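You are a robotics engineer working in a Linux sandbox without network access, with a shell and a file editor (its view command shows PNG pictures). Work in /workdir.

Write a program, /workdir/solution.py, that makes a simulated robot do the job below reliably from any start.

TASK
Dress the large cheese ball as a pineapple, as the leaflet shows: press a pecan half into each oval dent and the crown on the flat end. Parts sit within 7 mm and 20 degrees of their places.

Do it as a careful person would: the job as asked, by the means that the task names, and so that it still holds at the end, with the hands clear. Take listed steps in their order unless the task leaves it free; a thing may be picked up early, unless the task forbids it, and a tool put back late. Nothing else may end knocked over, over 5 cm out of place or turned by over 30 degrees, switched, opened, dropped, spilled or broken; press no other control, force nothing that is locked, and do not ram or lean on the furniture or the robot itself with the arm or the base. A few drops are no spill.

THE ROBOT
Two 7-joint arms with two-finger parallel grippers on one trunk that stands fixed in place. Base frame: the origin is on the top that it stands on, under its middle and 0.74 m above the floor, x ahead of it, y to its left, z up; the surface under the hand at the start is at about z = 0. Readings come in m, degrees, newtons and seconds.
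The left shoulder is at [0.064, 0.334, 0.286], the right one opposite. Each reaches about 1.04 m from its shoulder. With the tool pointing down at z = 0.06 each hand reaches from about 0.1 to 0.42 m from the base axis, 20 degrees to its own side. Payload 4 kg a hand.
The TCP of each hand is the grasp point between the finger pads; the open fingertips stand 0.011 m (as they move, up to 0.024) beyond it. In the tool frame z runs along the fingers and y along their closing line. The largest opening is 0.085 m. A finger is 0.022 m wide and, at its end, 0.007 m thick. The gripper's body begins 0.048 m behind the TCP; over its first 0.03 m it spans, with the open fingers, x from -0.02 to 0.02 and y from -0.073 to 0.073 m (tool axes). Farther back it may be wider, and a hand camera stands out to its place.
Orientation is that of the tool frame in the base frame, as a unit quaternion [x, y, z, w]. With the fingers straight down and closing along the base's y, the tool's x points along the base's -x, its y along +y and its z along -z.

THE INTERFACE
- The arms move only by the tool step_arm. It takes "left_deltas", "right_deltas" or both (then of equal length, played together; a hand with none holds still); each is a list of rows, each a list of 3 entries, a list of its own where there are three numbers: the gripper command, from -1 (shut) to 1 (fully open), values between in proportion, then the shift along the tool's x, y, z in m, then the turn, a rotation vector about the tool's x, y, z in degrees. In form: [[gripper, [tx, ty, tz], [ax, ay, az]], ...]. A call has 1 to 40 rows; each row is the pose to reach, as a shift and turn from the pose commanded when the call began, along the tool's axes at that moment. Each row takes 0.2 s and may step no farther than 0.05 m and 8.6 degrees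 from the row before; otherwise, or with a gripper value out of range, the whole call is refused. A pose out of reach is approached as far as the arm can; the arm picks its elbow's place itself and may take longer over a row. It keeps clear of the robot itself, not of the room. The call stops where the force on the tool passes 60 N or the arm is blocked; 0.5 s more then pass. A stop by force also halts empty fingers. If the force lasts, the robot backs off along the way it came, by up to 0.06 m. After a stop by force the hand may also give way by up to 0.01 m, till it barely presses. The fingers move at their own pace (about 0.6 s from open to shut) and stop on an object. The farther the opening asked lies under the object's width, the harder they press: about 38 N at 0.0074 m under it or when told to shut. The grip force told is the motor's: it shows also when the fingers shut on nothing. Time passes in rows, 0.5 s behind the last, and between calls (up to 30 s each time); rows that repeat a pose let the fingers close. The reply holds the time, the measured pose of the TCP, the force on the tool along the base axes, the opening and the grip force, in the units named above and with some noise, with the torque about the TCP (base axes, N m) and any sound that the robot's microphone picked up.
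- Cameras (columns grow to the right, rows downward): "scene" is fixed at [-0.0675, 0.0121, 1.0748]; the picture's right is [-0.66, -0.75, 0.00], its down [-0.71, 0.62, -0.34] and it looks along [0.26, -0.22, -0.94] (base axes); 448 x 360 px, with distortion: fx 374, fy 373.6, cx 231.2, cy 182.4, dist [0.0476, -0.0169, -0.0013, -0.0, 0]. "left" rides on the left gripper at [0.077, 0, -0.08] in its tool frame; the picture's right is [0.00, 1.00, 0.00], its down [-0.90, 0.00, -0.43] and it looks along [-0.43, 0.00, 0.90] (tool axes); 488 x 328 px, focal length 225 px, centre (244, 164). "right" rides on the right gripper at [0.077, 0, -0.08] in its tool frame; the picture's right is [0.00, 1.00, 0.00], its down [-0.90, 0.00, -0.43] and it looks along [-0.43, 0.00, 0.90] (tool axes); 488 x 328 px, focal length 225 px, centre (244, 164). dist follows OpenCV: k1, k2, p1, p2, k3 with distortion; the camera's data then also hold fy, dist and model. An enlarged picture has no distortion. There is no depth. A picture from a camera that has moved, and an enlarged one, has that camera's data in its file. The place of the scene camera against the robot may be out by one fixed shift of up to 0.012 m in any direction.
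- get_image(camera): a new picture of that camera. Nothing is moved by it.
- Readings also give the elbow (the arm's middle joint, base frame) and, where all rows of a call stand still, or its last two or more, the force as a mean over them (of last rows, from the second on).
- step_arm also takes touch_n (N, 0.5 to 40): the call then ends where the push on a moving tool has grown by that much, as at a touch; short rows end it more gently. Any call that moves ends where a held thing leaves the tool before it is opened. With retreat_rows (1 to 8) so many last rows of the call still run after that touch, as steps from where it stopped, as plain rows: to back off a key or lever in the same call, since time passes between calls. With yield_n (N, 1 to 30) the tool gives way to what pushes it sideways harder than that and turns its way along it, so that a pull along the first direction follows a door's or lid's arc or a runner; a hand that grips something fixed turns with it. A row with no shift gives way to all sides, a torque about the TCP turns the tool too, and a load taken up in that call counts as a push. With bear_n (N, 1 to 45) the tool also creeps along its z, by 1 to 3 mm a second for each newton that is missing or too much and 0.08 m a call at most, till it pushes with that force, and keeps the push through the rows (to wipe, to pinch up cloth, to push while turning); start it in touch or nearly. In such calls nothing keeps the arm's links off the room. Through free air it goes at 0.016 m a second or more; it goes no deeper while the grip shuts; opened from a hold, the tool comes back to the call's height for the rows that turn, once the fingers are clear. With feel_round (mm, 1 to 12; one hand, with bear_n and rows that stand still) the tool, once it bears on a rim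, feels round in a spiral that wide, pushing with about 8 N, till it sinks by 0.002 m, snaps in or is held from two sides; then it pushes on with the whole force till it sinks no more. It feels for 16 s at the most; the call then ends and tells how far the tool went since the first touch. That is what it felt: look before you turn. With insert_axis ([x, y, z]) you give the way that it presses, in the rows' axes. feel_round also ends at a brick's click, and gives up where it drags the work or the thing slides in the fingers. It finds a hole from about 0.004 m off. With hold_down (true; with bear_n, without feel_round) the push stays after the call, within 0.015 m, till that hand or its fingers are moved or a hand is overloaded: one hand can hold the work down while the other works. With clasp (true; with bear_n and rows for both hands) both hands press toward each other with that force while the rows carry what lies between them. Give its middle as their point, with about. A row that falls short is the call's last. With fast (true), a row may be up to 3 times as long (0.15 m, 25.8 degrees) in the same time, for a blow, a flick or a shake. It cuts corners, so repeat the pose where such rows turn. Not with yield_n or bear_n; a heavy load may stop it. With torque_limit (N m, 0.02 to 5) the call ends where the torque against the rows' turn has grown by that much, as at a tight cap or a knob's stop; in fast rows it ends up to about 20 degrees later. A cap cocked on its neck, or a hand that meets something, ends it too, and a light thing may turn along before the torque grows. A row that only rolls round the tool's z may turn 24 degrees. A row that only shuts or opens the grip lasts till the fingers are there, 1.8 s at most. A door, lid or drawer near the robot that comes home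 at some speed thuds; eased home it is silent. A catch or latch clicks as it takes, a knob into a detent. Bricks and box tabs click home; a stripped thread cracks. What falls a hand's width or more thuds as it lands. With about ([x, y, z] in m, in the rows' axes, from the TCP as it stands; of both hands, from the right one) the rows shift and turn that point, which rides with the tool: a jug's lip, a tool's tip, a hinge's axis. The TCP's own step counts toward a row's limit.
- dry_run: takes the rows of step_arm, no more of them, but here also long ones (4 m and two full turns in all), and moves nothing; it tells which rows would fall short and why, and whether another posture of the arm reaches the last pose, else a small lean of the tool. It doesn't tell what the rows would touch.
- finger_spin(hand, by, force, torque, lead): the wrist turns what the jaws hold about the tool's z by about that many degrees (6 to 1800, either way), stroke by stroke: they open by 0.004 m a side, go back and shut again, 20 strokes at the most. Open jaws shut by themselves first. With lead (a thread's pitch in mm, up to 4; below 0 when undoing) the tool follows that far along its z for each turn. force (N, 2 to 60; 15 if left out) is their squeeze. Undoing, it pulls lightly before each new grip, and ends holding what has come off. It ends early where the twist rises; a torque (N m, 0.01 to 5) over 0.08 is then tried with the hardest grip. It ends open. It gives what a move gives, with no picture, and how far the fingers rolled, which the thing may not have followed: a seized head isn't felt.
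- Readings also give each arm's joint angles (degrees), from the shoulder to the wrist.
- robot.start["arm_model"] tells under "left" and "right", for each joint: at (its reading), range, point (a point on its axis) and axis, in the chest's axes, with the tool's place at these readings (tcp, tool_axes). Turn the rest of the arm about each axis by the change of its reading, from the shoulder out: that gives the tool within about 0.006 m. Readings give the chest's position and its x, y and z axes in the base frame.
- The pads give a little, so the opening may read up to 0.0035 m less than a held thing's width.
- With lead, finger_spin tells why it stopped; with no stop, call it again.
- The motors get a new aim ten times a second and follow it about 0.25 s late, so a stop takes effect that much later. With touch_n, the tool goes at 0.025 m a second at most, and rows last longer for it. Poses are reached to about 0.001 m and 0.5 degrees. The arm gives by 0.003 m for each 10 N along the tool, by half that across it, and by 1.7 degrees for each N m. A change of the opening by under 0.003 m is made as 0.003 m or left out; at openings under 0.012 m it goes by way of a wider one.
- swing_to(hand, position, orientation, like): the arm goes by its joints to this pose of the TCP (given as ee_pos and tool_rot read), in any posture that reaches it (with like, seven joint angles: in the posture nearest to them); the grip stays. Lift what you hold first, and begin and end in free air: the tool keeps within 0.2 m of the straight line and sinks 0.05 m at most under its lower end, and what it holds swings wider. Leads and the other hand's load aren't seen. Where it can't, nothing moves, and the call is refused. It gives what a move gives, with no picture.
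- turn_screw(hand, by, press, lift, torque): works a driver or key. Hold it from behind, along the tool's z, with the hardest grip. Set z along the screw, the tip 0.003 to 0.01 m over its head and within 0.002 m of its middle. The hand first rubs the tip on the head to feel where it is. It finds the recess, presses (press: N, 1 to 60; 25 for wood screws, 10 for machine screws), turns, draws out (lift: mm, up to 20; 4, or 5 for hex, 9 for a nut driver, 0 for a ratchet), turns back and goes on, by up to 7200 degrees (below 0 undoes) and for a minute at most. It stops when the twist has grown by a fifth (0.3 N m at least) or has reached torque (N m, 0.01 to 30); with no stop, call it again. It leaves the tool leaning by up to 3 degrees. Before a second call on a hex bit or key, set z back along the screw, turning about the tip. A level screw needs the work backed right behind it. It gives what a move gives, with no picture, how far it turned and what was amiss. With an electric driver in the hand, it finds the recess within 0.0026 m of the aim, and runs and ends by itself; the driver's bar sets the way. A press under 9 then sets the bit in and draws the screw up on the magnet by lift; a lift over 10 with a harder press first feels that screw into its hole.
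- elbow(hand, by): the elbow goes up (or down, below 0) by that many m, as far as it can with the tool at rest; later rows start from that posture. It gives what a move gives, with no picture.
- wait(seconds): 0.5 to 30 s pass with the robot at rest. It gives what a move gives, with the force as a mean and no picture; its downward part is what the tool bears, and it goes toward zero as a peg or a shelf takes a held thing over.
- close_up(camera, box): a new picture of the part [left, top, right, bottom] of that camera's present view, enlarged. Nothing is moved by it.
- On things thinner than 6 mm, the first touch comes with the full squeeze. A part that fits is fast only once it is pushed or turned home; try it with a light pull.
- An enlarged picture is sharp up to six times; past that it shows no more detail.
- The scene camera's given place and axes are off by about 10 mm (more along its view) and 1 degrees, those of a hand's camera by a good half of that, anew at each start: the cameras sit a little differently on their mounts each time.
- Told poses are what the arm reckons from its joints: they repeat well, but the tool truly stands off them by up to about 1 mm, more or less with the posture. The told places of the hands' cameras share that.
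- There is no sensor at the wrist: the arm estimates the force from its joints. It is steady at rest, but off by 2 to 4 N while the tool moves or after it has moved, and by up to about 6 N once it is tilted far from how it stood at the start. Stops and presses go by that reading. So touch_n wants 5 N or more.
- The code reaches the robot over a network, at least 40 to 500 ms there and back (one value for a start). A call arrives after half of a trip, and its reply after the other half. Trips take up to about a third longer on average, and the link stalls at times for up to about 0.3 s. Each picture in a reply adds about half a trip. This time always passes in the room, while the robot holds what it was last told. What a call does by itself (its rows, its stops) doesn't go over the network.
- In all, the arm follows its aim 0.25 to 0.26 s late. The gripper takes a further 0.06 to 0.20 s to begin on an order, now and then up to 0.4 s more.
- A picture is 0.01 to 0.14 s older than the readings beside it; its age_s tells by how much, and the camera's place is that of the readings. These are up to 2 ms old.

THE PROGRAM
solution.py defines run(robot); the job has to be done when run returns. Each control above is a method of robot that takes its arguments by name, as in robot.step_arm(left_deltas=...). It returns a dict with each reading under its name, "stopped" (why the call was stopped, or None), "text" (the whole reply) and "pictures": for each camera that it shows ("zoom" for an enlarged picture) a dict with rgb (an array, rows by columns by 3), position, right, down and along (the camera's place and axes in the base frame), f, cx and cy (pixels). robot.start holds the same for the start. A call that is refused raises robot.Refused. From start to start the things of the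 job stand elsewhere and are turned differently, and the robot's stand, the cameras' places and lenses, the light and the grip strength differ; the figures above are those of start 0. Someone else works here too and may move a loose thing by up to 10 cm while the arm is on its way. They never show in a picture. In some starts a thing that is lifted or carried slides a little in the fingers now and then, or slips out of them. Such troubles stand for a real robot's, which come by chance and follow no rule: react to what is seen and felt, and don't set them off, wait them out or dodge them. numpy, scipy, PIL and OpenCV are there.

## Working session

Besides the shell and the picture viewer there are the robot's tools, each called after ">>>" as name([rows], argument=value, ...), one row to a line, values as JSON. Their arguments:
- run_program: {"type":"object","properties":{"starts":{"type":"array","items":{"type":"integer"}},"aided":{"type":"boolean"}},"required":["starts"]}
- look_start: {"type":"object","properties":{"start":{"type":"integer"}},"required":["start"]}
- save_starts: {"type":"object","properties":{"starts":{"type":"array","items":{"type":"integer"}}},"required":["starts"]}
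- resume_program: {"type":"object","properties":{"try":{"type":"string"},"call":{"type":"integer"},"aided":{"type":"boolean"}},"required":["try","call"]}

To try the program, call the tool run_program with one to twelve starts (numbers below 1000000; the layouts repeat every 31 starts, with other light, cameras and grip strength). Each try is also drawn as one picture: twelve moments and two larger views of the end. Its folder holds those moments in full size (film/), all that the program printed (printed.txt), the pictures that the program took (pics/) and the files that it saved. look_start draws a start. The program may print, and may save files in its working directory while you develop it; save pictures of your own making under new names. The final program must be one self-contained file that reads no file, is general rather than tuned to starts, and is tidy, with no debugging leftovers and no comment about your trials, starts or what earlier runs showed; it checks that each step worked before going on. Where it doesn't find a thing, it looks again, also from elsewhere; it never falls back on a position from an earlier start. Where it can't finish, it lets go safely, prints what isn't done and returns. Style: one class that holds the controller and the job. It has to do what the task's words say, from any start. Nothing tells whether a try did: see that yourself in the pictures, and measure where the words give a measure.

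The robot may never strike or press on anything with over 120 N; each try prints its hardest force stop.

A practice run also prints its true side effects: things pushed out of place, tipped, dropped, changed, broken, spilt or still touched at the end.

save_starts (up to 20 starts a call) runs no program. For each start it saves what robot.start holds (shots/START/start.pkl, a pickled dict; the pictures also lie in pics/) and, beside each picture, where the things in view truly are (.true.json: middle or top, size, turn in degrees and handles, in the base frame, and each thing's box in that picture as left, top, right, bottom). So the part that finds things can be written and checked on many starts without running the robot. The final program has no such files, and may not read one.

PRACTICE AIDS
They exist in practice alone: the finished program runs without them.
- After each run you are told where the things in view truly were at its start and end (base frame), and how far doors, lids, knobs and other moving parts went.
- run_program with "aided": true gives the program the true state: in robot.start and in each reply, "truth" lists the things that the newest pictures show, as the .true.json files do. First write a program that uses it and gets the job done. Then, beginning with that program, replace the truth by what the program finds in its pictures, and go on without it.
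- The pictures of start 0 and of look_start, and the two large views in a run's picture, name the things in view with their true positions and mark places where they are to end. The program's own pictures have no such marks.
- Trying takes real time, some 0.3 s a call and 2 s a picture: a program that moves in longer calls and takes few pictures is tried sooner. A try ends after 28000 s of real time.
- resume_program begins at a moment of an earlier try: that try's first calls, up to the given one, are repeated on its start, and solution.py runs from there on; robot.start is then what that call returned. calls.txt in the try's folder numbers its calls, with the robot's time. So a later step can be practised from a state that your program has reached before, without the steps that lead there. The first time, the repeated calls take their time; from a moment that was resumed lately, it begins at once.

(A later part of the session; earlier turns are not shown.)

```bash
cd /workdir && cat src/50_job.py src/90_run.py
```

```text
    # ------------------------------------------------------------------ the pecans

    def seating_plan(self, hand, index):
        """A plan to hold a pecan into a dent; the fingers lean off its normal only where the arm needs that."""
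        place, axes = self.pecan_place(index)
        if index in STEEP:  # a little downhill, so that the upper finger keeps off the next row
            place = place - np.copysign(0.0015, axes[2, 1]) * axes[:, 1]
        leans = [(cost, self.turn("xy", lean)) for cost, *lean in LEANS]
        plans = []
        for cost, leaning in [(0, self.held["grip"]["leaning"])] if self.held else leans:
            if any(plan["awkward"] < cost for plan in plans):
                break
            for grip in self.plain_grips(leaning):
                tool = self.placed((place, axes), grip["pose"])
                above = self.backed(tool, 0.018)
                plan = self.plan(hand, [(self.backed(tool, 0.028)[0] + 0.026 * UP, tool[1]), above, tool], 0.022)
                if plan:
                    awkward = cost + 150 * max(0, 0.016 - plan["gap"])
                    plans.append(dict(plan, leaning=leaning, awkward=awkward, cost=plan["cost"] + 2 * awkward))
        return self.cheapest(plans)

    def seating_plans(self, index):
        """The plans of the hands that are about equally fit for this dent."""
        plans = [plan for plan in (self.seating_plan(hand, index) for hand in self.hands) if plan]
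        if not plans:
            raise Setback("the dent is out of reach")
        return [plan for plan in plans if plan["awkward"] < min(other["awkward"] for other in plans) + 0.7]

    def seating_grips(self, plans, gaps=(0.006,)):
        return [dict(grip, hand=plan["hand"], later=3 * plan["awkward"])
                for plan in plans for grip in self.plain_grips(plan["leaning"], gaps)]

    def look_at_flank(self, side):
        """Take note of what lies on the ball's left (1) or right (-1)."""
        place, axes = self.on_ball((-45, 30 * side, 50, 0, -25 * side))
        hand = self.look_at(place, 0.2, self.hands, normal=axes[:, 2], lean=24)
        if hand:
            self.take_note(self.photo(hand))

    def choose_pecan(self, index, hands):
        """The loose pecan to try next: one that blocks the dent, then fallen ones, then those far from the platter."""
        def order(pecan):
            if self.to_platter_rim(pecan) < 0:
                off = [np.linalg.norm(pecan - self.pecan_place(dent)[0]) for dent in range(len(DENTS))]
                waiting = min(off) < 0.008 and np.argmin(off) != index
                return self.tries_at(pecan) + (2 if waiting else -5 if off[index] < 0.024 else -2)
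            reaching = [hand for hand in hands if np.linalg.norm(pecan - self.chain[hand]["point"][1]) < 0.7]
            return (self.tries_at(pecan) + 0.7 * (not reaching) + 0.15 * (self.active not in reaching)
                    - 0.5 * np.linalg.norm(pecan - self.platter[0]))

        def fewest_tries():
            return min(map(self.tries_at, self.pecans), default=4)

        for side in (1, -1):
            if self.filled and not self.pecans:
                self.look_at_flank(side)
        patience = 2 if len(self.pecans) + len(self.filled) >= len(DENTS) else 0
        while fewest_tries() > patience and self.look_further():
            pass
        if fewest_tries() in (4, 9):
            self.ground[:] = UNSEEN
            while fewest_tries() > 2 and self.look_further(0.28):
                pass
        if not self.pecans:
            raise Setback("no loose pecan is seen")
        return min(self.pecans, key=order)

    def dragging_way(self, pecan, out, fallen):
        """The way in which a pecan finds most room; one that has fallen can only go along the foot of the ball."""
        place = pecan["pose"][0]

        def hindrance(way):
            ahead = place + np.linspace(0.018, 0.04, 12)[:, None] * way
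            kinds = np.array([self.sample(view, view["kinds"], ahead) for view in pecan["views"]])
            chance = self.random.uniform(0, 0.1 * self.tries_at(place))
            if fallen:
                widening = way @ (place - self.platter[0] - self.platter[1] @ BALL_CENTRE)
                return np.mean(kinds == NUT) - 2 * widening + chance
            room = min(self.open_room(ahead[-1]), self.to_platter_rim(ahead[-1]), 0.15)
            return np.mean(kinds != WOOD) - 10 * room + chance

        return min((self.turn("z", side) @ out for side in ((90, 270) if fallen else range(0, 360, 45))), key=hindrance)

    def drag_pecan(self, pecan):
        """Draw a pecan aside with the shut fingertips, away from what lies against it."""
        place, axes = pecan["pose"]
        out, fallen = self.unit(self.outward(place) * [1, 1, 0]), self.to_platter_rim(place) < 0
        way = self.dragging_way(pecan, out, fallen)
        start = place + self.reach(PECAN, UP @ axes) * UP + max(0, 0.0165 - self.to_ball(place)) * out
        end = start + 0.025 * way
        end += fallen * max(-0.004, self.to_ball(start) - self.to_ball(end)) * out
        plans = []
        leanings = [leaning for leaning in self.leanings(0) + self.leanings(14) if fallen * leaning[:, 2] @ out >= 0]
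        for hand, roll, leaning in product(self.hands, (90, -90), leanings):
            tool = leaning @ self.turn("z", self.heading(way) + roll) @ DOWN
            first, last = (self.backed((point, tool), self.tip_reach(0)) for point in (start, end))
            plan = self.plan(hand, self.way_to(first) + self.way_to(last)[::-1], 0)
            plans.append(plan and dict(plan, cost=plan["cost"] + self.angle(leaning[:, 2], UP) / 10))
        plan = self.cheapest(plans)
        if not plan:
            raise Setback("the pecan is out of reach")
        hand, (_, above, first, _, *away) = plan["hand"], plan["poses"]
        self.set_opening(hand, 0)
        self.go(plan)
        self.glide(hand, above)
        self.press(hand, first, UP, PECAN_STEPS, 3, 0.002)
        self.glide(hand, (self.aim[hand][0] + end - start, first[1]), step=0.003, within=0.012)
        self.withdraw(hand, *away)
        self.set_opening(hand, 0.03)
        self.forget_pecan(place)
        self.pecans.append(place + end - start)

    def free_pecan(self, pecan):
        """Make room for the fingers at a pecan that no grip fits; one on the table first waits for the others."""
        place = pecan["pose"][0]
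        fallen = self.to_platter_rim(place) < 0 and not self.lies_on_ball(place)
        if self.to_crown(place + 0.05 * UP) < 0.1 and self.tries_at(place) > 3 * self.crowned + fallen:
            self.crowned = False
            self.shift_crown(self.measure_crown(), self.crowning_ways())
        elif fallen or self.tries_at(place) > 1 and not self.lies_on_ball(place):
            self.drag_pecan(pecan)
        else:
            raise Setback("no grip fits the pecan")

    def shift_pecan(self, pecan, plans):
        """Turn a pecan over, or lay it flat where it can be taken for one of these seating plans."""
        pose = pecan["pose"]
        upside_down = pose[1][2, 2] < 0
        if abs(pose[1][2, 1]) > 0.85:
            plan = self.taking_plan(pecan, self.edge_grips(pose))
        else:
            plan = upside_down and pecan["flat"] and self.taking_plan(pecan, self.flipping_grips())
        side = FLIP if upside_down and not plan else np.eye(3)
        plan = (plan or self.taking_plan(pecan, self.shifting_grips(pose))
                or self.taking_plan(pecan, self.shifting_grips(pose, BOARD_HEIGHT + 0.0009)))
        if not plan:
            return self.free_pecan(pecan)
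        self.take(plan, pecan)
        grips = self.flipping_grips() if side is FLIP else self.seating_grips(plans)
        self.put_down(lambda spot: self.taking_plan({"solid": PECAN, "pose": self.placed(spot, (0.0045 * UP, side))},
                                                    grips))

    def pecan_place(self, index):
        return self.backed(self.on_ball(DENTS[index]), -0.0045)

    def is_seated(self, pose, index):
        """Whether a pecan at this pose lies well within what is allowed."""
        place, axes = self.pecan_place(index)
        turned = min(self.twist(pose[1], axes @ self.turn("z", yaw)) for yaw in (0, 180))
        return np.linalg.norm(pose[0] - place) < 0.0052 and turned < 13

    def press_home(self, plan, index, pecan):
        """From hovering, press on the pecan in a dent with the shut fingertips, and check that it stays."""
        hand, (hover, _, (_, axes)) = plan["hand"], plan["poses"]
        normal = self.on_ball(DENTS[index])[1][:, 2]
        top = pecan[0] + 0.0045 * normal - self.tip_reach(0) * axes[:, 2], axes
        self.set_opening(hand, 0)
        height = self.press(hand, top, normal, PECAN_STEPS[1:], 4, 0.0025)
        self.glide(hand, (self.aim[hand][0] + 0.008 * normal, axes), step=0.002, rest=0, within=0.012)
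        self.withdraw(hand, hover)
        self.set_opening(hand, 0.03)
        if height is None or height > PROUD or not self.pecan_in(hand, index):
            raise Setback("the pecan is not home in its dent")
        self.filled.add(index)
        self.forget_pecan(pecan[0])

    def pecan_in(self, hand, index):
        """The pose of the pecan that the hand's camera sees well seated in a dent, dome up, or None."""
        dent, place = self.on_ball(DENTS[index]), self.pecan_place(index)
        sighting = self.sight(self.photo(hand, place[0], 0.028), PECAN, place[0], 0.012)
        if not sighting or not sighting["grooved"]:
            return None
        pose, misfit = self.fit_solid(PECAN, [sighting], place, dent, True)
        return pose if misfit < 0.9 and self.is_seated(pose, index) else None

    def hover_at_ball(self, planner):
        """Go to the first pose of a plan; if the platter has moved, measure it and plan anew. Gives plan and view."""
        for again in (False, True):
            plan = planner()
            if not plan:
                raise Setback("that place on the ball is out of reach")
            self.go(plan)
            view = self.photo(plan["hand"])
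            if again or self.platter_stands(view):
                return plan, view
            self.locate_platter()

    def dent_is_free(self, view, index):
        """Whether no pecan shows in the part of a dent that the held one does not hide."""
        (middle, axes), eye = self.on_ball(DENTS[index]), self.eye(view)[0]
        floor = middle + np.mgrid[-12:13:3, -12:13:3, 4:5].reshape(3, -1).T @ axes.T / 1000
        held = self.backed(self.pose(view["camera"]), -0.021)[0]
        floor = floor[np.linalg.norm(np.cross(self.unit(floor - eye), held - eye), axis=1) > 0.018]
        return (self.sample(view, view["kinds"], floor) == NUT).sum() < 4

    def blocked(self, index):
        """The setback at a dent in which something lies: that is to be looked at once the hand is empty."""
        self.held["tries"] = 0
        self.pecans.append(self.pecan_place(index)[0])
        return Setback("something lies in the dent")

    def pecan_between_fingers(self, hand, index):
        """Where the pecan at a dent shows, in the dent's frame."""
        place, axes = self.pecan_place(index)
        sighting = self.sight(self.photo(hand, place, 0.028), PECAN, place, 0.012)
        if not sighting:
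            raise Setback("no pecan shows between the fingers")
        eye, ray = (sighting["eye"] - place) @ axes, sighting["ray"] @ axes
        return eye - ray * eye[2] / ray[2]

    def lay_in(self, hand, index, tool, force):
        """Press the held pecan into its dent and open the fingers a little; tells whether it stays there.

        If it does not stick it slides onto the lower finger; then it is gripped again.
        """
        axes, held = self.on_ball(DENTS[index])[1], self.held
        if (self.press(hand, tool, axes[:, 2], PECAN_STEPS, force, 0.0008 + 0.0003 * force) or 0) > PROUD:
            raise self.blocked(index)
        touching, before = self.pose(hand)[0], self.pecan_between_fingers(hand, index)
        self.held = None
        self.glide(hand, opening=self.state[hand + "_grip_width"] + 0.004, rest=8, within=0.012)
        along, across, _ = self.pecan_between_fingers(hand, index) - before
        if index in STEEP and 0.0004 < -across * np.sign(axes[2, 1]) < 0.0009:  # it may lean on the lower finger
            self.glide(hand, (self.aim[hand][0] + np.copysign(0.001, across) * axes[:, 1], tool[1]), rest=4,
                       within=0.012)
            along, across, _ = self.pecan_between_fingers(hand, index) - before
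        if abs(across) < 0.0009 and abs(along) < 0.002:
            return True
        self.glide(hand, (touching - 0.0003 * axes[:, 2], tool[1]), rest=2, within=0.012)
        self.grasp(hand, held["grip"])
        self.held = held
        self.glide(hand, (tool[0] + PECAN_STEPS[0] * axes[:, 2], tool[1]), step=0.003, rest=0, within=0.012)
        return False

    def seat_pecan(self, index):
        """Lay the held pecan into its dent, let go and press it home."""
        hand = self.held["hand"]
        plan, view = self.hover_at_ball(lambda: self.seating_plan(hand, index))
        if not self.dent_is_free(view, index):
            raise self.blocked(index)
        hover, above, tool = plan["poses"]
        self.touched = True
        self.glide(hand, above, rest=0, within=0.012)
        if not any(self.lay_in(hand, index, tool, force) for force in (2.5, 2.5, 2)):
            self.held["tries"] = 0
            raise Setback("the pecan does not stick")
        self.glide(hand, self.backed(self.aim[hand], 0.009), step=0.003, rest=0, within=0.012)
        self.withdraw(hand, above, hover)
        pecan = self.pecan_in(hand, index)
        if not pecan:
            raise Setback("the pecan does not lie well in its dent")
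        self.press_home(plan, index, pecan)

    def fill_dent(self, index):
        """One try to fill a dent; it may end with a pecan only brought into a better place."""
        if self.holds(PECAN):
            return self.seat_pecan(index)
        plans = self.seating_plans(index)
        self.tried.append(self.choose_pecan(index, [plan["hand"] for plan in plans]))
        under_leaves = not self.crowned and self.to_crown(self.tried[-1] + 0.05 * UP) < 0.08
        if under_leaves and self.tries_at(self.tried[-1]) % 3 == 0:
            return self.shift_crown(self.measure_crown(), self.crowning_ways())
        pecan = self.inspect(PECAN, self.tried[-1])
        place = self.tried[-1] = pecan["pose"][0]
        if any(self.is_seated(pecan["pose"], other) for other in self.filled):
            return self.forget_pecan(place)
        if self.is_seated(pecan["pose"], index):
            plan = self.cheapest(plans)
            self.go(plan)
            return self.press_home(plan, index, pecan["pose"])
        ready = pecan["flat"] and pecan["pose"][1][2, 2] > 0
        plan = ready and self.taking_plan(pecan, self.seating_grips(plans, (0.006, 0.0035, 0.002)))
        if plan:
            self.take(plan, pecan, for_ball=True)
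            self.seat_pecan(index)
        elif (not ready or self.to_platter_rim(place) < 0 or self.tries_at(place) > 1
              or all(map(self.tries_at, self.pecans))):
            self.shift_pecan(pecan, plans)

    def check_pecan(self, index):
        """Hover over a filled dent and measure its pecan; gives the plan to reach it, and its pose."""
        self.holds(None)
        hand = min(self.seating_plans(index), key=lambda plan: plan["cost"] + 3 * (plan["hand"] != self.active))["hand"]
        self.set_opening(hand, 0.03)
        plan, _ = self.hover_at_ball(lambda: self.seating_plan(hand, index))
        pecan = self.pecan_in(hand, index)
        if not pecan:
            self.filled.discard(index)
            raise Setback("a pecan has left its place")
        return plan, pecan

    def firm_up(self, index):
        """Press a seated pecan once more, since the fingers may have loosened it while laying its neighbours."""
        plan, pecan = self.check_pecan(index)
        self.filled.discard(index)
        self.press_home(plan, index, pecan)

    # ------------------------------------------------------------------ the crown

    def crowning_plan(self, hand, slant, roll):
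        """A plan to hold the crown onto the flat end in this grip, and to draw the open fingers back."""
        seat, plans = self.on_ball(SEAT), []
        normal = seat[1][:, 2]
        for side in (180, 165, 195, 150, 210, 130, 230):
            tool = _, axes = self.placed(self.backed(seat, -0.059), self.crown_grip(roll, slant, side))
            before = tool[0] + 0.015 * normal, axes
            poses = [(before[0] + 0.02 * normal + 0.03 * UP, axes), before, tool, before, self.backed(before, 0.065)]
            plan = self.over_platter(self.finger_room(tool, 2 * TUFT_RADIUS, 0.008)) and self.plan(hand, poses, 0.07)
            if plan:
                plans.append(dict(plan, cost=plan["cost"] + abs(side - 180) / 50))
        return self.cheapest(plans)

    def crowning_ways(self):
        """What crowning costs for each hand, slant and roll in which it can be done."""
        plans = {way: self.crowning_plan(*way) for way in product(self.hands, SLANTS, (0, 180))}
        return {way: 0.5 * plan["cost"] for way, plan in plans.items() if plan}

    def crown_taking_plan(self, crown, ways):
        """A plan to take the crown for one of these ways; lightly, since it sticks best where it can align itself."""
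        return self.taking_plan(crown, [dict(grip, hand=hand, later=ways[hand, slant, roll], squeeze=LIGHT)
                                        for grip in self.crown_grips(crown["pose"]) for hand, slant, roll in ways
                                        if (slant, roll) == (grip["slant"], grip["roll"])])

    def shift_crown(self, crown, ways):
        """Bring the crown to a free spot from which it can be taken to the ball in one of these ways."""
        plan = self.taking_plan(crown, self.crown_grips(crown["pose"]))
        if not plan:
            raise Setback("no grip fits the crown")
        self.take(plan, crown)
        resting = (0.06 * UP, np.eye(3)) if plan["grip"]["slant"] <= 60 else (TUFT_RADIUS * UP, crown["pose"][1])
        self.put_down(lambda spot: all(np.linalg.norm(spot[0] - pecan) > 0.12 for pecan in self.pecans)
                      and self.crown_taking_plan({"solid": CROWN, "pose": self.placed(spot, resting)}, ways))
        self.crown_shifts += 1

    def measure_crown(self):
        """Inspect the crown, after a search if its place is not known."""
        for distance in (0.42, 0.34):
            if self.crown is None:
                self.note_crown(self.photo("scene"))
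            while self.crown is None and self.look_further(distance):
                pass
            if self.crown:
                crown = self.inspect(CROWN, self.crown[0])
                self.crown = crown["pose"]
                return crown
            self.ground[:] = UNSEEN
        raise Setback("the crown is not seen")

    def crown_error(self):
        """How far the crown is from the middle of the flat end; infinite unless it stands on that."""
        seat = self.on_ball(SEAT)
        offset = (self.backed(self.crown, 0.012)[0] - seat[0]) @ seat[1]
        on_seat = abs(offset[2] - 0.047) < 0.008 and self.angle(self.crown[1][:, 2], seat[1][:, 2]) < 15
        return np.linalg.norm(offset[:2]) if on_seat else np.inf

    def press_crown(self):
        """Press the held crown onto the flat end, and keep pushing while the fingers open."""
        hand, grip = self.held["hand"], self.held["grip"]
        plan, _ = self.hover_at_ball(lambda: self.crowning_plan(hand, grip["slant"], grip["roll"]))
        _, before, tool, _, clear = plan["poses"]
        seat = self.on_ball(SEAT)
        normal = seat[1][:, 2]
        self.touched, self.crown_shifts = True, 0
        self.glide(hand, before)
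        self.press(hand, tool, normal, CROWN_STEPS, 3)
        self.held, self.crown = None, (seat[0] + 0.059 * normal, seat[1])
        further = self.aim[hand][0] - 0.001 * normal, tool[1]
        self.glide(hand, further, opening=0.07, step=0.001, rest=3, within=0.012)
        self.glide(hand, before, step=0.003, within=0.012)
        self.withdraw(hand, clear)

    def put_on_crown(self, tries):
        """One try to put the crown on; it counts once the crown is seen to stay there.

        A crown that has fallen or sits askew is first stood on the table, where it can be measured and gripped well.
        """
        if self.holds(CROWN):
            return self.press_crown()
        crown, allowed = self.measure_crown(), min(0.005 + 0.0002 * tries, 0.006)
        if self.crown_error() < 0.015:
            self.locate_platter()
            self.crown = crown["pose"]
        if self.crown_error() <= allowed:
            self.crowned = True
            return
        ways = self.crowning_ways()
        plan = (crown["flat"] or self.crown_shifts > 1) and self.crown_taking_plan(crown, ways)
        if plan:
            self.take(plan, crown, for_ball=True)
            self.press_crown()
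        else:
            self.shift_crown(crown, ways)

    # ------------------------------------------------------------------ the job

    def has_time(self):
        return self.state["t"] < min(self.deadline, TIME_FOR_JOB)

    def get_bearings(self):
        views = [self.as_view(camera, picture) for camera, picture in self.robot.start["pictures"].items()]
        self.find_leaflet(views)
        self.find_platter(views)
        for view in views:
            if view["camera"] in HANDS:
                self.take_note(view)
            self.note_crown(view)
        while self.crown is None and self.look_further(0.42):
            pass

    def recover(self):
        """After a setback: get clear of the work and, if the hand was at the platter, look that over."""
        hand = self.active
        pose = self.aim[hand] = self.pose(hand)
        if self.to_low_things(self.backed(pose, -0.02)[0]) < 0.025:
            if not self.held and self.is_holding(hand):
                self.set_opening(hand, min(self.state[hand + "_grip_width"] + 0.007, FULL_OPENING))
            self.withdraw(hand, *self.way_to(pose)[1::-1])
        if self.calibrated and self.to_platter_rim(pose[0]) < 0.04 and self.has_time():
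            self.locate_platter()

    def attempt(self, step, *arguments):
        """Run a step and give its result; after a setback, make ready for the next one."""
        for action in (lambda: step(*arguments), self.recover, self.recover, self.recover):
            try:
                return action()
            except (Setback, ValueError, self.robot.Refused) as setback:
                print(f"Setback: {setback}.")

    def fill_dents(self):
        for index in range(len(DENTS)):
            for _ in range(15):
                if index not in self.filled and self.has_time():
                    self.attempt(self.fill_dent, index)

    def firm_all(self):
        self.touched = False
        for index in sorted(self.filled):
            self.attempt(self.firm_up, index)

    def look_over(self):
        """Measure all pecans without touching them; tells whether all are seated."""
        return sum(bool(self.attempt(self.check_pecan, index)) for index in sorted(self.filled)) == len(DENTS)

    def crown_ball(self):
        self.crowned, self.deadline = False, self.state["t"] + TIME_FOR_CROWN
        for tries in range(20):
            if not self.crowned and self.has_time():
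                self.attempt(self.put_on_crown, tries)
        self.deadline = self.state["t"] + TIME_FOR_REPAIRS

    def finish(self):
        """Empty the hand, take it away and tell what is not done."""
        for _ in range(3):
            self.attempt(self.holds, None)
        self.attempt(self.park, self.active)
        empty = [index + 1 for index in range(len(DENTS)) if index not in self.filled]
        if empty:
            print(f"Not done: no pecan sits in dents {empty}.")
        if not self.crowned:
            print("Not done: the crown does not sit on the flat end.")

    def dress(self):
        self.get_bearings()
        for _ in range(3):
            if not self.calibrated or len(self.hands) < 2:
                self.attempt(self.calibrate)
        self.fill_dents()
        self.firm_all()
        for _ in range(10):
            self.fill_dents()
            self.crown_ball()
            if self.touched and self.state["t"] < TIME_FOR_FIRMING:
                self.firm_all()
            elif self.look_over() and self.crowned or self.state["t"] > TIME_FOR_JOB:
                break
        self.finish()


def run(robot):
    PineappleDresser(robot).dress()
```

```bash
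cd /workdir && ls runs/071_start112 | head -30 && grep -n "" runs/071_start112/log.txt | sed -n 1,140p | cut -c1-220
```

```text
calls.txt
film
film.png
log.txt
pics
printed.txt
solution.py
v001.pkl
v002.pkl
v003.pkl
v004.pkl
v005.pkl
v006.pkl
v007.pkl
v008.pkl
v009.pkl
v010.pkl
v011.pkl
v012.pkl
v013.pkl
v014.pkl
v015.pkl
v016.pkl
v017.pkl
v018.pkl
v019.pkl
v020.pkl
v021.pkl
v022.pkl
v023.pkl
1:[0 c0 p0] park left
2:[13 c4 p1]    match True [-2.8 -1.3  0.2]
3:[17 c7 p3]    match True [ 0.9 -0.8  0.9]
4:[24 c10 p5]    match True [-0.1 -1.  -1. ]
5:[29 c13 p7]    match True [ 1.7 -1.3  1. ]
6:[29 c14 p8] park right
7:[43 c19 p9]    match True [ 1.4 10.5 -2.2]
8:[47 c22 p11]    match True [ 3.4 -8.2  1.9]
9:[53 c25 p13]    match True [-8.2 -8.4 -2.2]
10:[62 c29 p15]    match True [ 2.  15.7  1.3]
11:[62 c30 p16] fit [336, 259, 239, 238, 336, 208, 250, 263] 0.27 [  0.3672  -0.2072 -90.9979] ('left', array([ 3.3, -0.9,  3.4]), array([-0.09,  0.52, -0.1 ])) ('right', array([ 1.7,  2.1, -2.9]), array([ 0.25, -0.34, -
12:[62 c30 p16] fit [336, 235, 264, 238, 336, 208, 250, 263] 0.27 [  0.3672  -0.2071 -90.9974] ('left', array([ 3.2, -0.9,  3.4]), array([-0.09,  0.52, -0.1 ])) ('right', array([ 1.6,  1.9, -3. ]), array([ 0.2 , -0.31, -
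13:[62 c30 p16] === dent 0
14:[62 c30 p16] inspect pecan [0.301 0.253 0.008] hints 12
15:[72 c35 p19]    -> [0.2978 0.2597 0.0046] yaw -110 tilt 0 flat True mis 0.18 [1, 1] true None
16:[72 c35 p19] take right cost 0.0 gap 0.0060 w 0.0181 tilt 0 clear 0.060 
17:[76 c36 p19] park left
18:    lifted dev [-0.2 -0.5  0.4] F [-0.8  1.1 -1.4] w 0.0168 gf 9.1 
19:[125 c61 p21]    press right None lean 0 F0 1.2 0.7:0.6 0.7:0.7 -0.0:1.7 -0.6:1.7 -1.4:1.7 -2.2:1.5 -2.5:0.8
20:[128 c63 p22]    lay_in 0 None [-0.6  0.2] w 0.0211
21:Setback: the right hand did not arrive: stopped in row 7 (right hand): the force on the tool passed its limit at 60 N (the readings are from after the stop); the commanded pose is now the measured one.
22:recover dev [0. 0. 0.] F [ 0.5  0.6 -0.6] w 0.0211 gf 0.1 stopped in row 7 (right hand): the force on the tool passed its limit at 60 N (the readings are from after the stop); the commanded pose is now the measured on
23:[131 c65 p22] locate_platter
24:[133 c67 p23]    match True [0. 0. 0.]
25:[138 c70 p25]    match True [0. 0. 0.]
26:[142 c73 p27]    match True [0. 0. 0.]
27:[142 c74 p28] fit [298, 215, 217] 0.24 [  0.3675  -0.2075 -91.0039] None
28:[142 c74 p28] === dent 0
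29:[142 c74 p28] inspect pecan [ 0.369 -0.178  0.064] hints 13
30:[149 c79 p31]    -> [ 0.3672 -0.1822  0.0612] yaw -91 tilt 2 flat True mis 0.23 [1, 1] true None
31:[169 c90 p31]    press right 0.5 lean 0 F0 1.1 2.7:-0.2 1.7:-0.1 0.8:-0.2 0.8:-0.2 0.5:2.1 0.4:3.4 0.5:4.2
32:[174 c94 p32]    in 0 True err [1.  0.2 0. ] yaw 0 mis 0.18 gr 1.000
33:[174 c94 p32] === dent 1
34:[174 c94 p32] inspect pecan [ 0.106 -0.554  0.008] hints 12
35:[185 c100 p35]    -> [ 0.1009 -0.5615  0.0044] yaw -3 tilt 0 flat True mis 0.20 [1, 1] true None
36:[185 c100 p35] === dent 1
37:[185 c100 p35] inspect pecan [0.342 0.157 0.008] hints 12
38:[200 c107 p38]    -> [0.3437 0.1586 0.0126] yaw 77 tilt 0 flat True mis 0.22 [1, 1] true None
39:[200 c107 p38] take right cost 0.0 gap 0.0060 w 0.0181 tilt 0 clear 0.068 
40:    lifted dev [-0.   0.1  0.5] F [-0.9  0.4 -0.4] w 0.0168 gf 8.8 
41:[229 c124 p40]    press right 0.8 lean 0 F0 1.0 7.1:0.4 4.9:0.0 3.0:-0.1 2.0:0.2 1.9:0.2 0.8:-0.3 0.8:2.8
42:[232 c127 p42]    lay_in 1 True [-0.7  0.7] [-0.5  1. ] w 0.0211
43:[237 c131 p43]    in 1 True err [0.4 0.7 0. ] yaw -0 mis 0.19 gr 1.000
44:[252 c140 p43]    press right 0.3 lean 0 F0 1.2 4.1:-0.0 1.7:0.0 1.7:0.0 1.2:-0.1 0.6:1.8 0.4:3.5 0.3:4.7
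45:[257 c144 p44]    in 1 True err [0.3 0.5 0. ] yaw -0 mis 0.17 gr 1.000
46:[257 c144 p44] === dent 2
47:[257 c144 p44] inspect pecan [0.473 0.141 0.008] hints 11
48:[267 c150 p47]    -> [0.4753 0.1399 0.0046] yaw 55 tilt 0 flat True mis 0.18 [1, 1] true None
49:[267 c150 p47] take right cost 0.0 gap 0.0060 w 0.0181 tilt 0 clear 0.060 
50:    lifted dev [0.  0.1 0.1] F [ 0.1  0.3 -0.1] w 0.0168 gf 10.3 
51:[304 c170 p49]    press right -0.0 lean 0 F0 0.3 2.3:-0.1 1.1:-0.3 1.1:-0.3 0.3:-0.1 0.1:2.3 0.1:2.3 -0.0:4.7
52:[307 c173 p51]    lay_in 2 True [-1.1  0.8] [-1.   0.9] w 0.0211
53:[312 c177 p52]    in 2 True err [0.2 0.6 0. ] yaw 0 mis 0.18 gr 1.000
54:[330 c187 p52]    press right 0.3 lean 0 F0 0.3 2.7:0.2 1.6:0.0 1.0:0.1 0.5:0.4 0.4:0.4 0.3:2.5 0.3:6.1
55:[335 c191 p53]    in 2 True err [0.2 0.6 0. ] yaw 0 mis 0.17 gr 1.000
56:[335 c191 p53] === dent 3
57:[335 c191 p53] inspect pecan [ 0.253 -0.539  0.008] hints 10
58:[348 c198 p57]    -> [ 0.2504 -0.5401  0.0095] yaw 17 tilt 22 flat False mis 0.20 [1, 1, 1] true None
59:[348 c198 p57] take right cost 1.5 gap 0.0030 w 0.0182 tilt 0 clear 0.060 
60:    lifted dev [-0.4 -0.   0.4] F [ 0.6  0.2 -0.6] w 0.0172 gf 10.2 
61:[364 c205 p58] put_down
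62:[378 c212 p58]    at [0.149  0.0801 0.0928]
63:[378 c212 p58] === dent 3
64:[378 c212 p58] inspect pecan [0.14  0.08  0.006] hints 10
65:[385 c218 p61]    -> [0.1404 0.0806 0.0044] yaw -7 tilt 0 flat True mis 0.21 [1, 1] true None
66:[385 c218 p61] take right cost 0.0 gap 0.0060 w 0.0181 tilt 0 clear 0.015 
67:Setback: the fingers closed on nothing.
68:recover dev [-0.1  0.1 -0.2] F [-0.1  0.2 -1. ] w 0.0101 gf 0.1 
69:[417 c235 p62] === dent 3
70:[417 c235 p62] inspect pecan [ 0.446 -0.531  0.008] hints 10
71:[432 c243 p65]    -> [ 0.4473 -0.5394  0.0044] yaw 106 tilt 0 flat True mis 0.21 [1, 1] true None
72:[432 c243 p65] take right cost 0.0 gap 0.0060 w 0.0181 tilt 0 clear 0.018 
73:    lifted dev [-0.2  0.3  0.3] F [-0.9  0.2  0.3] w 0.0168 gf 10.5 
74:[472 c264 p67]    press right 0.3 lean 0 F0 0.6 4.6:0.1 3.9:-0.0 2.5:0.5 1.9:0.3 0.2:-0.0 0.2:0.4 0.3:3.4
75:[475 c267 p69]    lay_in 3 True [-0.4  0.7] [-0.4  0.7] w 0.0211
76:[480 c271 p70]    in 3 True err [0.5 0.5 0. ] yaw 0 mis 0.19 gr 1.000
77:[497 c281 p70]    press right -0.0 lean 0 F0 -0.2 2.5:-0.1 1.8:0.3 0.6:0.2 0.7:0.3 0.1:2.2 0.0:3.7 -0.0:4.7
78:[502 c285 p71]    in 3 True err [0.7 0.5 0. ] yaw 0 mis 0.19 gr 1.000
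79:[502 c285 p71] === dent 4
80:[502 c285 p71] inspect pecan [0.506 0.057 0.008] hints 9
81:[510 c290 p74]    -> [0.5068 0.0555 0.0045] yaw -57 tilt 0 flat True mis 0.21 [1, 1] true None
82:[510 c290 p74] take right cost 0.0 gap 0.0060 w 0.0181 tilt 0 clear 0.043 
83:    lifted dev [ 0.1 -0.1  0.5] F [0.4 0.7 0.8] w 0.0168 gf 9.1 
84:[545 c309 p76]    press right 0.2 lean 0 F0 0.9 3.9:-0.1 2.9:-0.1 1.6:-0.5 0.6:-0.5 0.6:-0.5 0.2:1.2 0.2:2.4
85:[548 c312 p78]    lay_in 4 True [-0.9  1. ] [-1.   1.1] w 0.0211
86:[553 c316 p79]    in 4 True err [0.4 1.  0. ] yaw -0 mis 0.19 gr 1.000
87:[570 c326 p79]    press right 0.2 lean 0 F0 1.2 2.3:0.1 2.3:-0.0 0.9:0.1 0.3:1.4 0.2:2.8 0.2:2.8 0.2:4.7
88:[575 c330 p80]    in 4 True err [0.4 1.  0. ] yaw 0 mis 0.19 gr 1.000
89:[575 c330 p80] === dent 5
90:[575 c330 p80] inspect pecan [ 0.163 -0.333  0.008] hints 8
91:[585 c336 p83]    -> [ 0.159  -0.3372  0.0044] yaw -150 tilt 0 flat True mis 0.17 [1, 1] true None
92:[585 c336 p83] === dent 5
93:[585 c336 p83] inspect pecan [0.362 0.02  0.008] hints 8
94:[597 c342 p86]    -> [0.3652 0.021  0.0125] yaw 141 tilt 0 flat True mis 0.18 [1, 1] true None
95:[597 c342 p86] take right cost 0.0 gap 0.0060 w 0.0181 tilt 0 clear 0.060 
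96:    lifted dev [0.3 0.4 0.2] F [-0.2  0.3 -0.1] w 0.0168 gf 9.2 
97:[632 c361 p88]    press right 0.1 lean 0 F0 -0.1 3.9:0.0 2.5:0.4 1.3:0.6 1.3:0.5 0.3:0.5 0.1:1.5 0.1:5.8
98:[636 c364 p90]    lay_in 5 True [-1.1 -0.6] [-0.8 -0.8] w 0.0211
99:[640 c368 p91]    in 5 True err [ 0.  -1.3  0. ] yaw 1 mis 0.16 gr 1.000
100:[656 c377 p91]    press right 0.5 lean 0 F0 0.9 3.6:0.0 2.3:0.2 1.5:-0.0 1.4:0.1 0.7:1.4 0.5:3.3 0.5:6.5
101:[661 c381 p92]    in 5 True err [ 0.  -1.2  0. ] yaw 1 mis 0.17 gr 1.000
102:[661 c381 p92] === dent 6
103:[661 c381 p92] inspect pecan [ 0.313 -0.416  0.008] hints 7
104:[671 c386 p95]    -> [ 0.3149 -0.419   0.0046] yaw 8 tilt 0 flat True mis 0.23 [1, 1] true None
105:[671 c386 p95] === dent 6
106:[671 c386 p95] inspect pecan [ 0.161 -0.153  0.008] hints 7
107:[682 c391 p98]    -> [ 0.162  -0.1581  0.0045] yaw 9 tilt 0 flat True mis 0.14 [1, 1] true None
108:[682 c391 p98] === dent 6
109:[682 c391 p98] inspect pecan [ 0.213 -0.224  0.008] hints 7
110:[687 c396 p101]    -> [ 0.2118 -0.2267  0.0046] yaw 28 tilt 0 flat True mis 0.17 [1, 1] true None
111:[687 c396 p101] === dent 6
112:[687 c396 p101] inspect pecan [0.539 0.185 0.008] hints 7
113:[698 c402 p104]    -> [0.5405 0.1851 0.0046] yaw -75 tilt 0 flat True mis 0.18 [1, 1] true None
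114:[698 c402 p104] take right cost 0.7 gap 0.0060 w 0.0181 tilt 12 clear 0.060 
115:    lifted dev [ 0.2  0.3 -0.3] F [ 0.9  0.8 -0.6] w 0.0168 gf 9.1 
116:[715 c409 p105] put_down
117:[730 c416 p105]    at [ 0.2276 -0.0724  0.0922]
118:[730 c416 p105] === dent 6
119:[730 c416 p105] inspect pecan [ 0.22  -0.08   0.006] hints 7
120:[736 c421 p108]    -> [ 0.22   -0.079   0.0046] yaw 45 tilt 0 flat True mis 0.19 [1, 1] true None
121:[736 c421 p108] take right cost 0.0 gap 0.0060 w 0.0181 tilt 0 clear 0.052 
122:    lifted dev [-0.5 -0.1 -0.1] F [ 0.3  0.4 -0.2] w 0.0168 gf 10.8 
123:[774 c442 p110]    press right -0.4 lean 0 F0 0.7 2.5:-0.5 1.7:-0.4 1.7:-0.4 -0.2:-1.0 -0.2:-1.0 -0.5:1.0 -0.4:2.1
124:[777 c445 p112]    lay_in 6 True [-1.1  1.2] [-1.3  1. ] w 0.0211
125:[782 c449 p113]    in 6 True err [-0.2  1.1  0. ] yaw -0 mis 0.17 gr 1.000
126:[799 c459 p113]    press right -0.1 lean 0 F0 2.3 2.3:0.0 1.1:0.2 1.1:0.2 0.1:0.1 -0.1:2.2 -0.1:2.2 -0.1:4.8
127:[804 c463 p114]    in 6 True err [-0.2  1.1  0. ] yaw -0 mis 0.18 gr 1.000
128:[804 c463 p114] === dent 7
129:[804 c463 p114] inspect pecan [0.17  0.135 0.008] hints 6
130:[813 c469 p117]    -> [0.1705 0.1387 0.0045] yaw 178 tilt 0 flat True mis 0.20 [1, 1] true None
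131:[813 c469 p117] take right cost 0.2 gap 0.0060 w 0.0181 tilt 0 clear 0.060 
132:    lifted dev [-0.1 -0.1  0. ] F [-0.7  0.2 -0.5] w 0.0168 gf 9.4 
133:[829 c477 p118] put_down
134:[842 c484 p118]    at [ 0.14   -0.08    0.0928]
135:[842 c484 p118] === dent 7
136:[842 c484 p118] inspect pecan [ 0.14  -0.08   0.006] hints 6
137:[849 c489 p121]    -> [ 0.1395 -0.0793  0.0045] yaw 90 tilt 0 flat True mis 0.18 [1, 1] true None
138:[849 c489 p121] take left cost 0.0 gap 0.0060 w 0.0181 tilt 0 clear 0.026 
139:[852 c490 p121] park right
140:    lifted dev [-0.5 -0.1 -0. ] F [-2.4  1.2 -0.7] w 0.0168 gf 9.3 
```

```bash
cd /workdir; cat dev19.py; cat mk.sh
```

```text
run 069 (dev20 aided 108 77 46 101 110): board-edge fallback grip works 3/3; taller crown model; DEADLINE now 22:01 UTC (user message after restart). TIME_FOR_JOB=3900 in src
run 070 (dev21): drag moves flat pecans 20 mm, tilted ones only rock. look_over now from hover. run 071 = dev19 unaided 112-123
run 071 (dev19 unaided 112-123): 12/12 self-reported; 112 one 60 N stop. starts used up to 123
def run(robot):
    so=sys.stdout; sys.stdout=open('log.txt','w'); t0=time.time(); d=D(robot)
    try: d.dress()
    except Exception: traceback.print_exc(file=sys.stdout); traceback.print_exc(file=so)
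    d.say('end real',time.time()-t0,'cpu',time.process_time()); sys.stdout.close(); sys.stdout=so
    print('filled',len(d.filled),'crowned',d.crowned,'t',d.state['t'])
#!/bin/bash
cd /workdir; cat src/[0-8]*.py > sol_core.py; cat sol_core.py dev_base.py dev_log.py $1 > solution.py; python3 -c "import ast;ast.parse(open('solution.py').read())"
```

```bash
cd /workdir && sed -n 50,68p runs/071_start112/calls.txt | cut -c1-400; ls runs/071_start112/pics | sed -n 15,30p; cat tools.py | head -60; cat dev_log.py | head -120
```

```text
50 106.7 s step_arm
51 108.3 s step_arm
52 110.9 s step_arm
53 112.5 s step_arm
54 114.2 s step_arm
55 115.8 s step_arm
56 117.4 s step_arm
57 119.1 s step_arm
58 120.7 s step_arm
59 122.3 s step_arm
60 124.0 s step_arm
61 125.6 s step_arm
62 125.9 s close_up
63 128.5 s step_arm
64 129.8 s step_arm
65 131.2 s step_arm
66 133.7 s swing_to
67 134.0 s get_image
68 134.6 s close_up
014_right.json
014_right.png
015_zoom.json
015_zoom.png
017_right.json
017_right.png
019_zoom.json
019_zoom.png
026_left.json
026_left.png
027_zoom.json
027_zoom.png
029_left.json
029_left.png
030_zoom.json
030_zoom.png
import pickle, json, numpy as np, cv2
def load(s): return pickle.load(open(f'/workdir/shots/{s}/start.pkl','rb'))
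def truth(s):
    out=[]
    for c in ('scene','left','right'):
        for t in json.load(open(f'/workdir/shots/{s}/pics/000_{c}.true.json'))['things']:
            if not any(o['name']==t['name'] and o['centre']==t['centre'] for o in out): out.append(t)
    return out
def save(name,rgb): cv2.imwrite(name,cv2.cvtColor(rgb,cv2.COLOR_RGB2BGR))
def sheet(ims,cols):
    h=max(i.shape[0] for i in ims); w=max(i.shape[1] for i in ims)
    rows=(len(ims)+cols-1)//cols
    o=np.zeros((rows*h,cols*w,3),np.uint8)
    for k,i in enumerate(ims): o[k//cols*h:k//cols*h+i.shape[0],k%cols*w:k%cols*w+i.shape[1]]=i
    return o
import os,glob
def rd(run,n):
    d=glob.glob(f'/workdir/runs/{run:03d}_*')[0] if isinstance(run,int) else run
    return pickle.load(open(f'{d}/{n}.pkl','rb'))[0]
def show(run,names,cols=3,out='v/a.png',scale=1):
    ims=[]
    for n in names:
        try: im=rd(run,n)['rgb'].copy()
        except FileNotFoundError: continue
        if scale!=1: im=cv2.resize(im,None,fx=scale,fy=scale,interpolation=cv2.INTER_CUBIC)
        cv2.putText(im,n,(5,20),0,0.6,(255,0,0),2); ims.append(im)
    save(out,sheet(ims,cols))
class Plot:
    def __init__(s,xr,yr,w=800,h=800,step=(.1,.1)):
        s.xr,s.yr,s.w,s.h=xr,yr,w,h; s.im=np.full((h,w,3),255,np.uint8)
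        for x in np.arange(np.ceil(xr[0]/step[0])*step[0],xr[1],step[0]):
            u=s.px(x,0)[0]; cv2.line(s.im,(u,0),(u,h),(225,225,225)); cv2.putText(s.im,'%g'%round(x,3),(u-10,h-4),0,.35,(0,0,0))
        for y in np.arange(np.ceil(yr[0]/step[1])*step[1],yr[1],step[1]):
            v=s.px(0,y)[1]; cv2.line(s.im,(0,v),(w,v),(225,225,225)); cv2.putText(s.im,'%g'%round(y,3),(2,v),0,.35,(0,0,0))
    def px(s,x,y): return int((x-s.xr[0])/(s.xr[1]-s.xr[0])*s.w),int((s.yr[1]-y)/(s.yr[1]-s.yr[0])*s.h)
    def dot(s,x,y,c,r=2): cv2.circle(s.im,s.px(x,y),r,c,-1)
    def line(s,xs,ys,c): cv2.polylines(s.im,[np.array([s.px(x,y) for x,y in zip(xs,ys)])],False,c,1)
def vp(run,n):
    d=glob.glob(f'/workdir/runs/{run}')[0]; o=pickle.load(open(f'{d}/v{n:03d}.pkl','rb'))
    o['pic']['rgb']=cv2.imdecode(o['pic']['rgb'],1); return o
def vshow(run,ns,cols=4,out='v/a.png',scale=1):
    ims=[]
    for n in ns:
        try: im=vp(run,n)['pic']['rgb'].copy()
        except FileNotFoundError: continue
        if scale!=1: im=cv2.resize(im,None,fx=scale,fy=scale,interpolation=cv2.INTER_AREA)
        cv2.putText(im,str(n),(5,20),0,0.6,(255,0,0),2); ims.append(im)
    save(out,sheet(ims,cols))
def tp(t):
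    return t and (t['centre'],t['yaw'],t['tilt'])
class D(Dev):
    def say(s,*a): print('[%d c%d p%d]'%(s.state['t'],s.robot.calls,s.robot.n),*a,flush=True)
    def fit_rims(s,traced,hands=()):
        m=super().fit_rims(traced,hands); s.say('fit',[len(r[0]) for v,r in traced],round(m,2),s.place_of(s.platter),*[(h,(s.mount_error[h][:3]*1e3).round(1),np.degrees(s.mount_error[h][3:]).round(2)) for h in hands], tp(s.near(s.platter[0],'large cheese ball'))); return m
    def inspect(s,solid,near):
        s.say('inspect','pecan' if solid is PECAN else 'crown',near.round(3),'hints',len(s.pecans))
        t=super().inspect(solid,near); p,R=t['pose']
        s.say('   ->',p.round(4),'yaw %.0f tilt %.0f'%(s.heading(R[:,0 if solid is PECAN else 2]),s.angle(R[:,2],UP)),'flat',t['flat'],'mis %.2f'%t['misfit'],[int(x['grooved']) for x in t['sightings']],'true',tp(s.near(p,'pecan half' if solid is PECAN else 'pineapple crown')))
        return t
    def look_further(s,d=.36):
        r=super().look_further(d); s.say('look_further',r,len(s.pecans)); return r
    def take(s,plan,thing,for_ball=False):
        g=plan['grip']; R=plan['poses'][-1][1]
        s.say('take',plan['hand'],'cost %.1f gap %.4f w %.4f tilt %.0f'%(g['cost'],g['gap'],g['width'],s.angle(-R[:,2],UP)),'clear %.3f'%plan['gap'],g.get('slant',''))
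        super().take(plan,thing,for_ball); s.log(plan['hand'],'    lifted')
    def put_down(s,*a):
        s.say('put_down'); super().put_down(*a); s.say('   at',s.aim[s.active][0])
    rec=None
    def glide(s,hand,*p,**k):
        super().glide(hand,*p,**k)
        if s.rec is not None: s.rec.append((s.pose(hand)[0],np.array(s.state[hand+'_contact_force'])))
    def press(s,hand,pose,normal,heights,force,lag=.006):
        s.rec=[]; r=None
        try: r=super().press(hand,pose,normal,heights,force,lag); return r
        finally:
            rec,s.rec=s.rec,None; F=np.array([f@normal for p,f in rec]); F0=np.median(F[:3]) if rec else 0
            s.say('   press',hand,r and round(1e3*r,1),'lean %.0f'%s.angle(-pose[1][:,2],normal),'F0 %.1f'%F0,' '.join('%.1f:%.1f'%(1e3*(p-pose[0])@normal,f-F0) for (p,_),f in list(zip(rec,F))[-7:]))
    def pecan_between_fingers(s,hand,index):
        r=super().pecan_between_fingers(hand,index); s.btw.append((r[:2]*1e3).round(1)); return r
    def lay_in(s,hand,index,tool,force):
        s.btw=[]; r=None
        try: r=super().lay_in(hand,index,tool,force); return r
        finally: s.say('   lay_in',index,r,*s.btw,'w',s.state[hand+'_grip_width'])
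    def look_over(s): s.say('=== look_over'); r=super().look_over(); s.say('   filled',len(s.filled),r); return r
    def fit_solid(s,solid,sightings,first,floor=None,flat=False):
        r=super().fit_solid(solid,sightings,first,floor,flat); s.lastfit=r,sightings; return r
    def pecan_in(s,hand,index):
        s.lastfit=None; r=super().pecan_in(hand,index); c,R=s.backed(s.on_ball(DENTS[index]),-.0045); msg=''
        if s.lastfit:
            (p,A),m=s.lastfit[0]; msg='err %s yaw %.0f mis %.2f gr %.3f'%(((p-c)@R*1e3).round(1),s.heading(R.T@A[:,0]),m,s.lastfit[1][0]['grooved'])
        t=s.near(c); b=s.near(c,'large cheese ball')
        if t and b:
            keep=s.platter; s.platter=(np.r_[b['centre'][:2],0],s.turn('z',b['yaw'])); c2,R2=s.backed(s.on_ball(DENTS[index]),-.0045); s.platter=keep
            msg+=' TRUE err %s yaw %.0f tilt %.0f'%(((t['centre']-c2)@R2*1e3).round(0),(t['yaw']-s.heading(R2[:,0])+90)%180-90,t['tilt']-s.angle(R2[:,2],UP))
        s.say('   in',index,bool(r),msg); return r
    def match_platter(s,view,reach):
        b=s.place_of(s.platter); r=super().match_platter(view,reach); d=s.place_of(s.platter)-b
        s.say('   match',r,(d*[1e3,1e3,1]).round(1)); return r
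    def fill_dent(s,i): s.say('=== dent',i); super().fill_dent(i)
    def park(s,h,w=None): s.say('park',h); super().park(h,w)
    def crown_error(s):
        r=super().crown_error(); c=s.near(s.platter[0],'pineapple crown'); b=s.near(s.platter[0],'large cheese ball'); m=''
        if c and b:
            keep=s.platter; s.platter=(np.r_[b['centre'][:2],0],s.turn('z',b['yaw'])); seat=s.on_ball(SEAT); s.platter=keep
            m=((c['centre']-seat[0])@seat[1]*1e3).round(0),c['tilt']
        s.say('   crown error %.1f'%(1e3*r),'TRUE',m); return r
    def drag_pecan(s,p): s.say('DRAG'); super().drag_pecan(p)
    def shift_crown(s,c,w): s.say('SHIFT crown'); super().shift_crown(c,w)
    def locate_platter(s): s.say('locate_platter'); super().locate_platter()
    def check_pecan(s,i): s.say('   check',i); return super().check_pecan(i)
    def firm_up(s,i): s.say('=== firm',i); super().firm_up(i)
    def put_on_crown(s,i): s.say('=== crown',i); super().put_on_crown(i)
    def route(s,h,g):
        t=time.process_time(); r=super().route(h,g); t=time.process_time()-t
        if r is None or t>3: s.say('   route',h,r and len(r),'%.1fs'%t,np.degrees(s.joints(h)).round(),np.degrees(g).round())
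        return r
    def attempt(s,step,*a):
        def f(*a):
            try: return step(*a)
            except ValueError: traceback.print_exc(file=sys.stdout); raise
        return super().attempt(f,*a)
    def final(s):
        T={}
        for cam in ('scene',):
            s.robot.get_image(camera=cam)
        tr=s.robot.truth
        if not tr: return ''
        b=s.near(s.platter[0],'large cheese ball')
        if not b: return 'ball hidden'
        s.platter=(np.r_[b['centre'][:2],0],s.turn('z',b['yaw'])); out=[]
        for i in range(14):
            c,R=s.pecan_place(i); t=s.near(c)
            out.append('%.0f/%.0f'%(1e3*np.linalg.norm(t['centre']-c),abs((t['yaw']-s.heading(R[:,0])+90)%180-90)) if t else '-')
        c=s.near(s.platter[0],'pineapple crown'); seat=s.on_ball(SEAT)
        return ' '.join(out)+' crown '+(str((((c['centre']-seat[0])@seat[1]*1e3).round(0),c['tilt'])) if c else '-')
    def recover(s): s.log(s.active,'recover'); super().recover()
```

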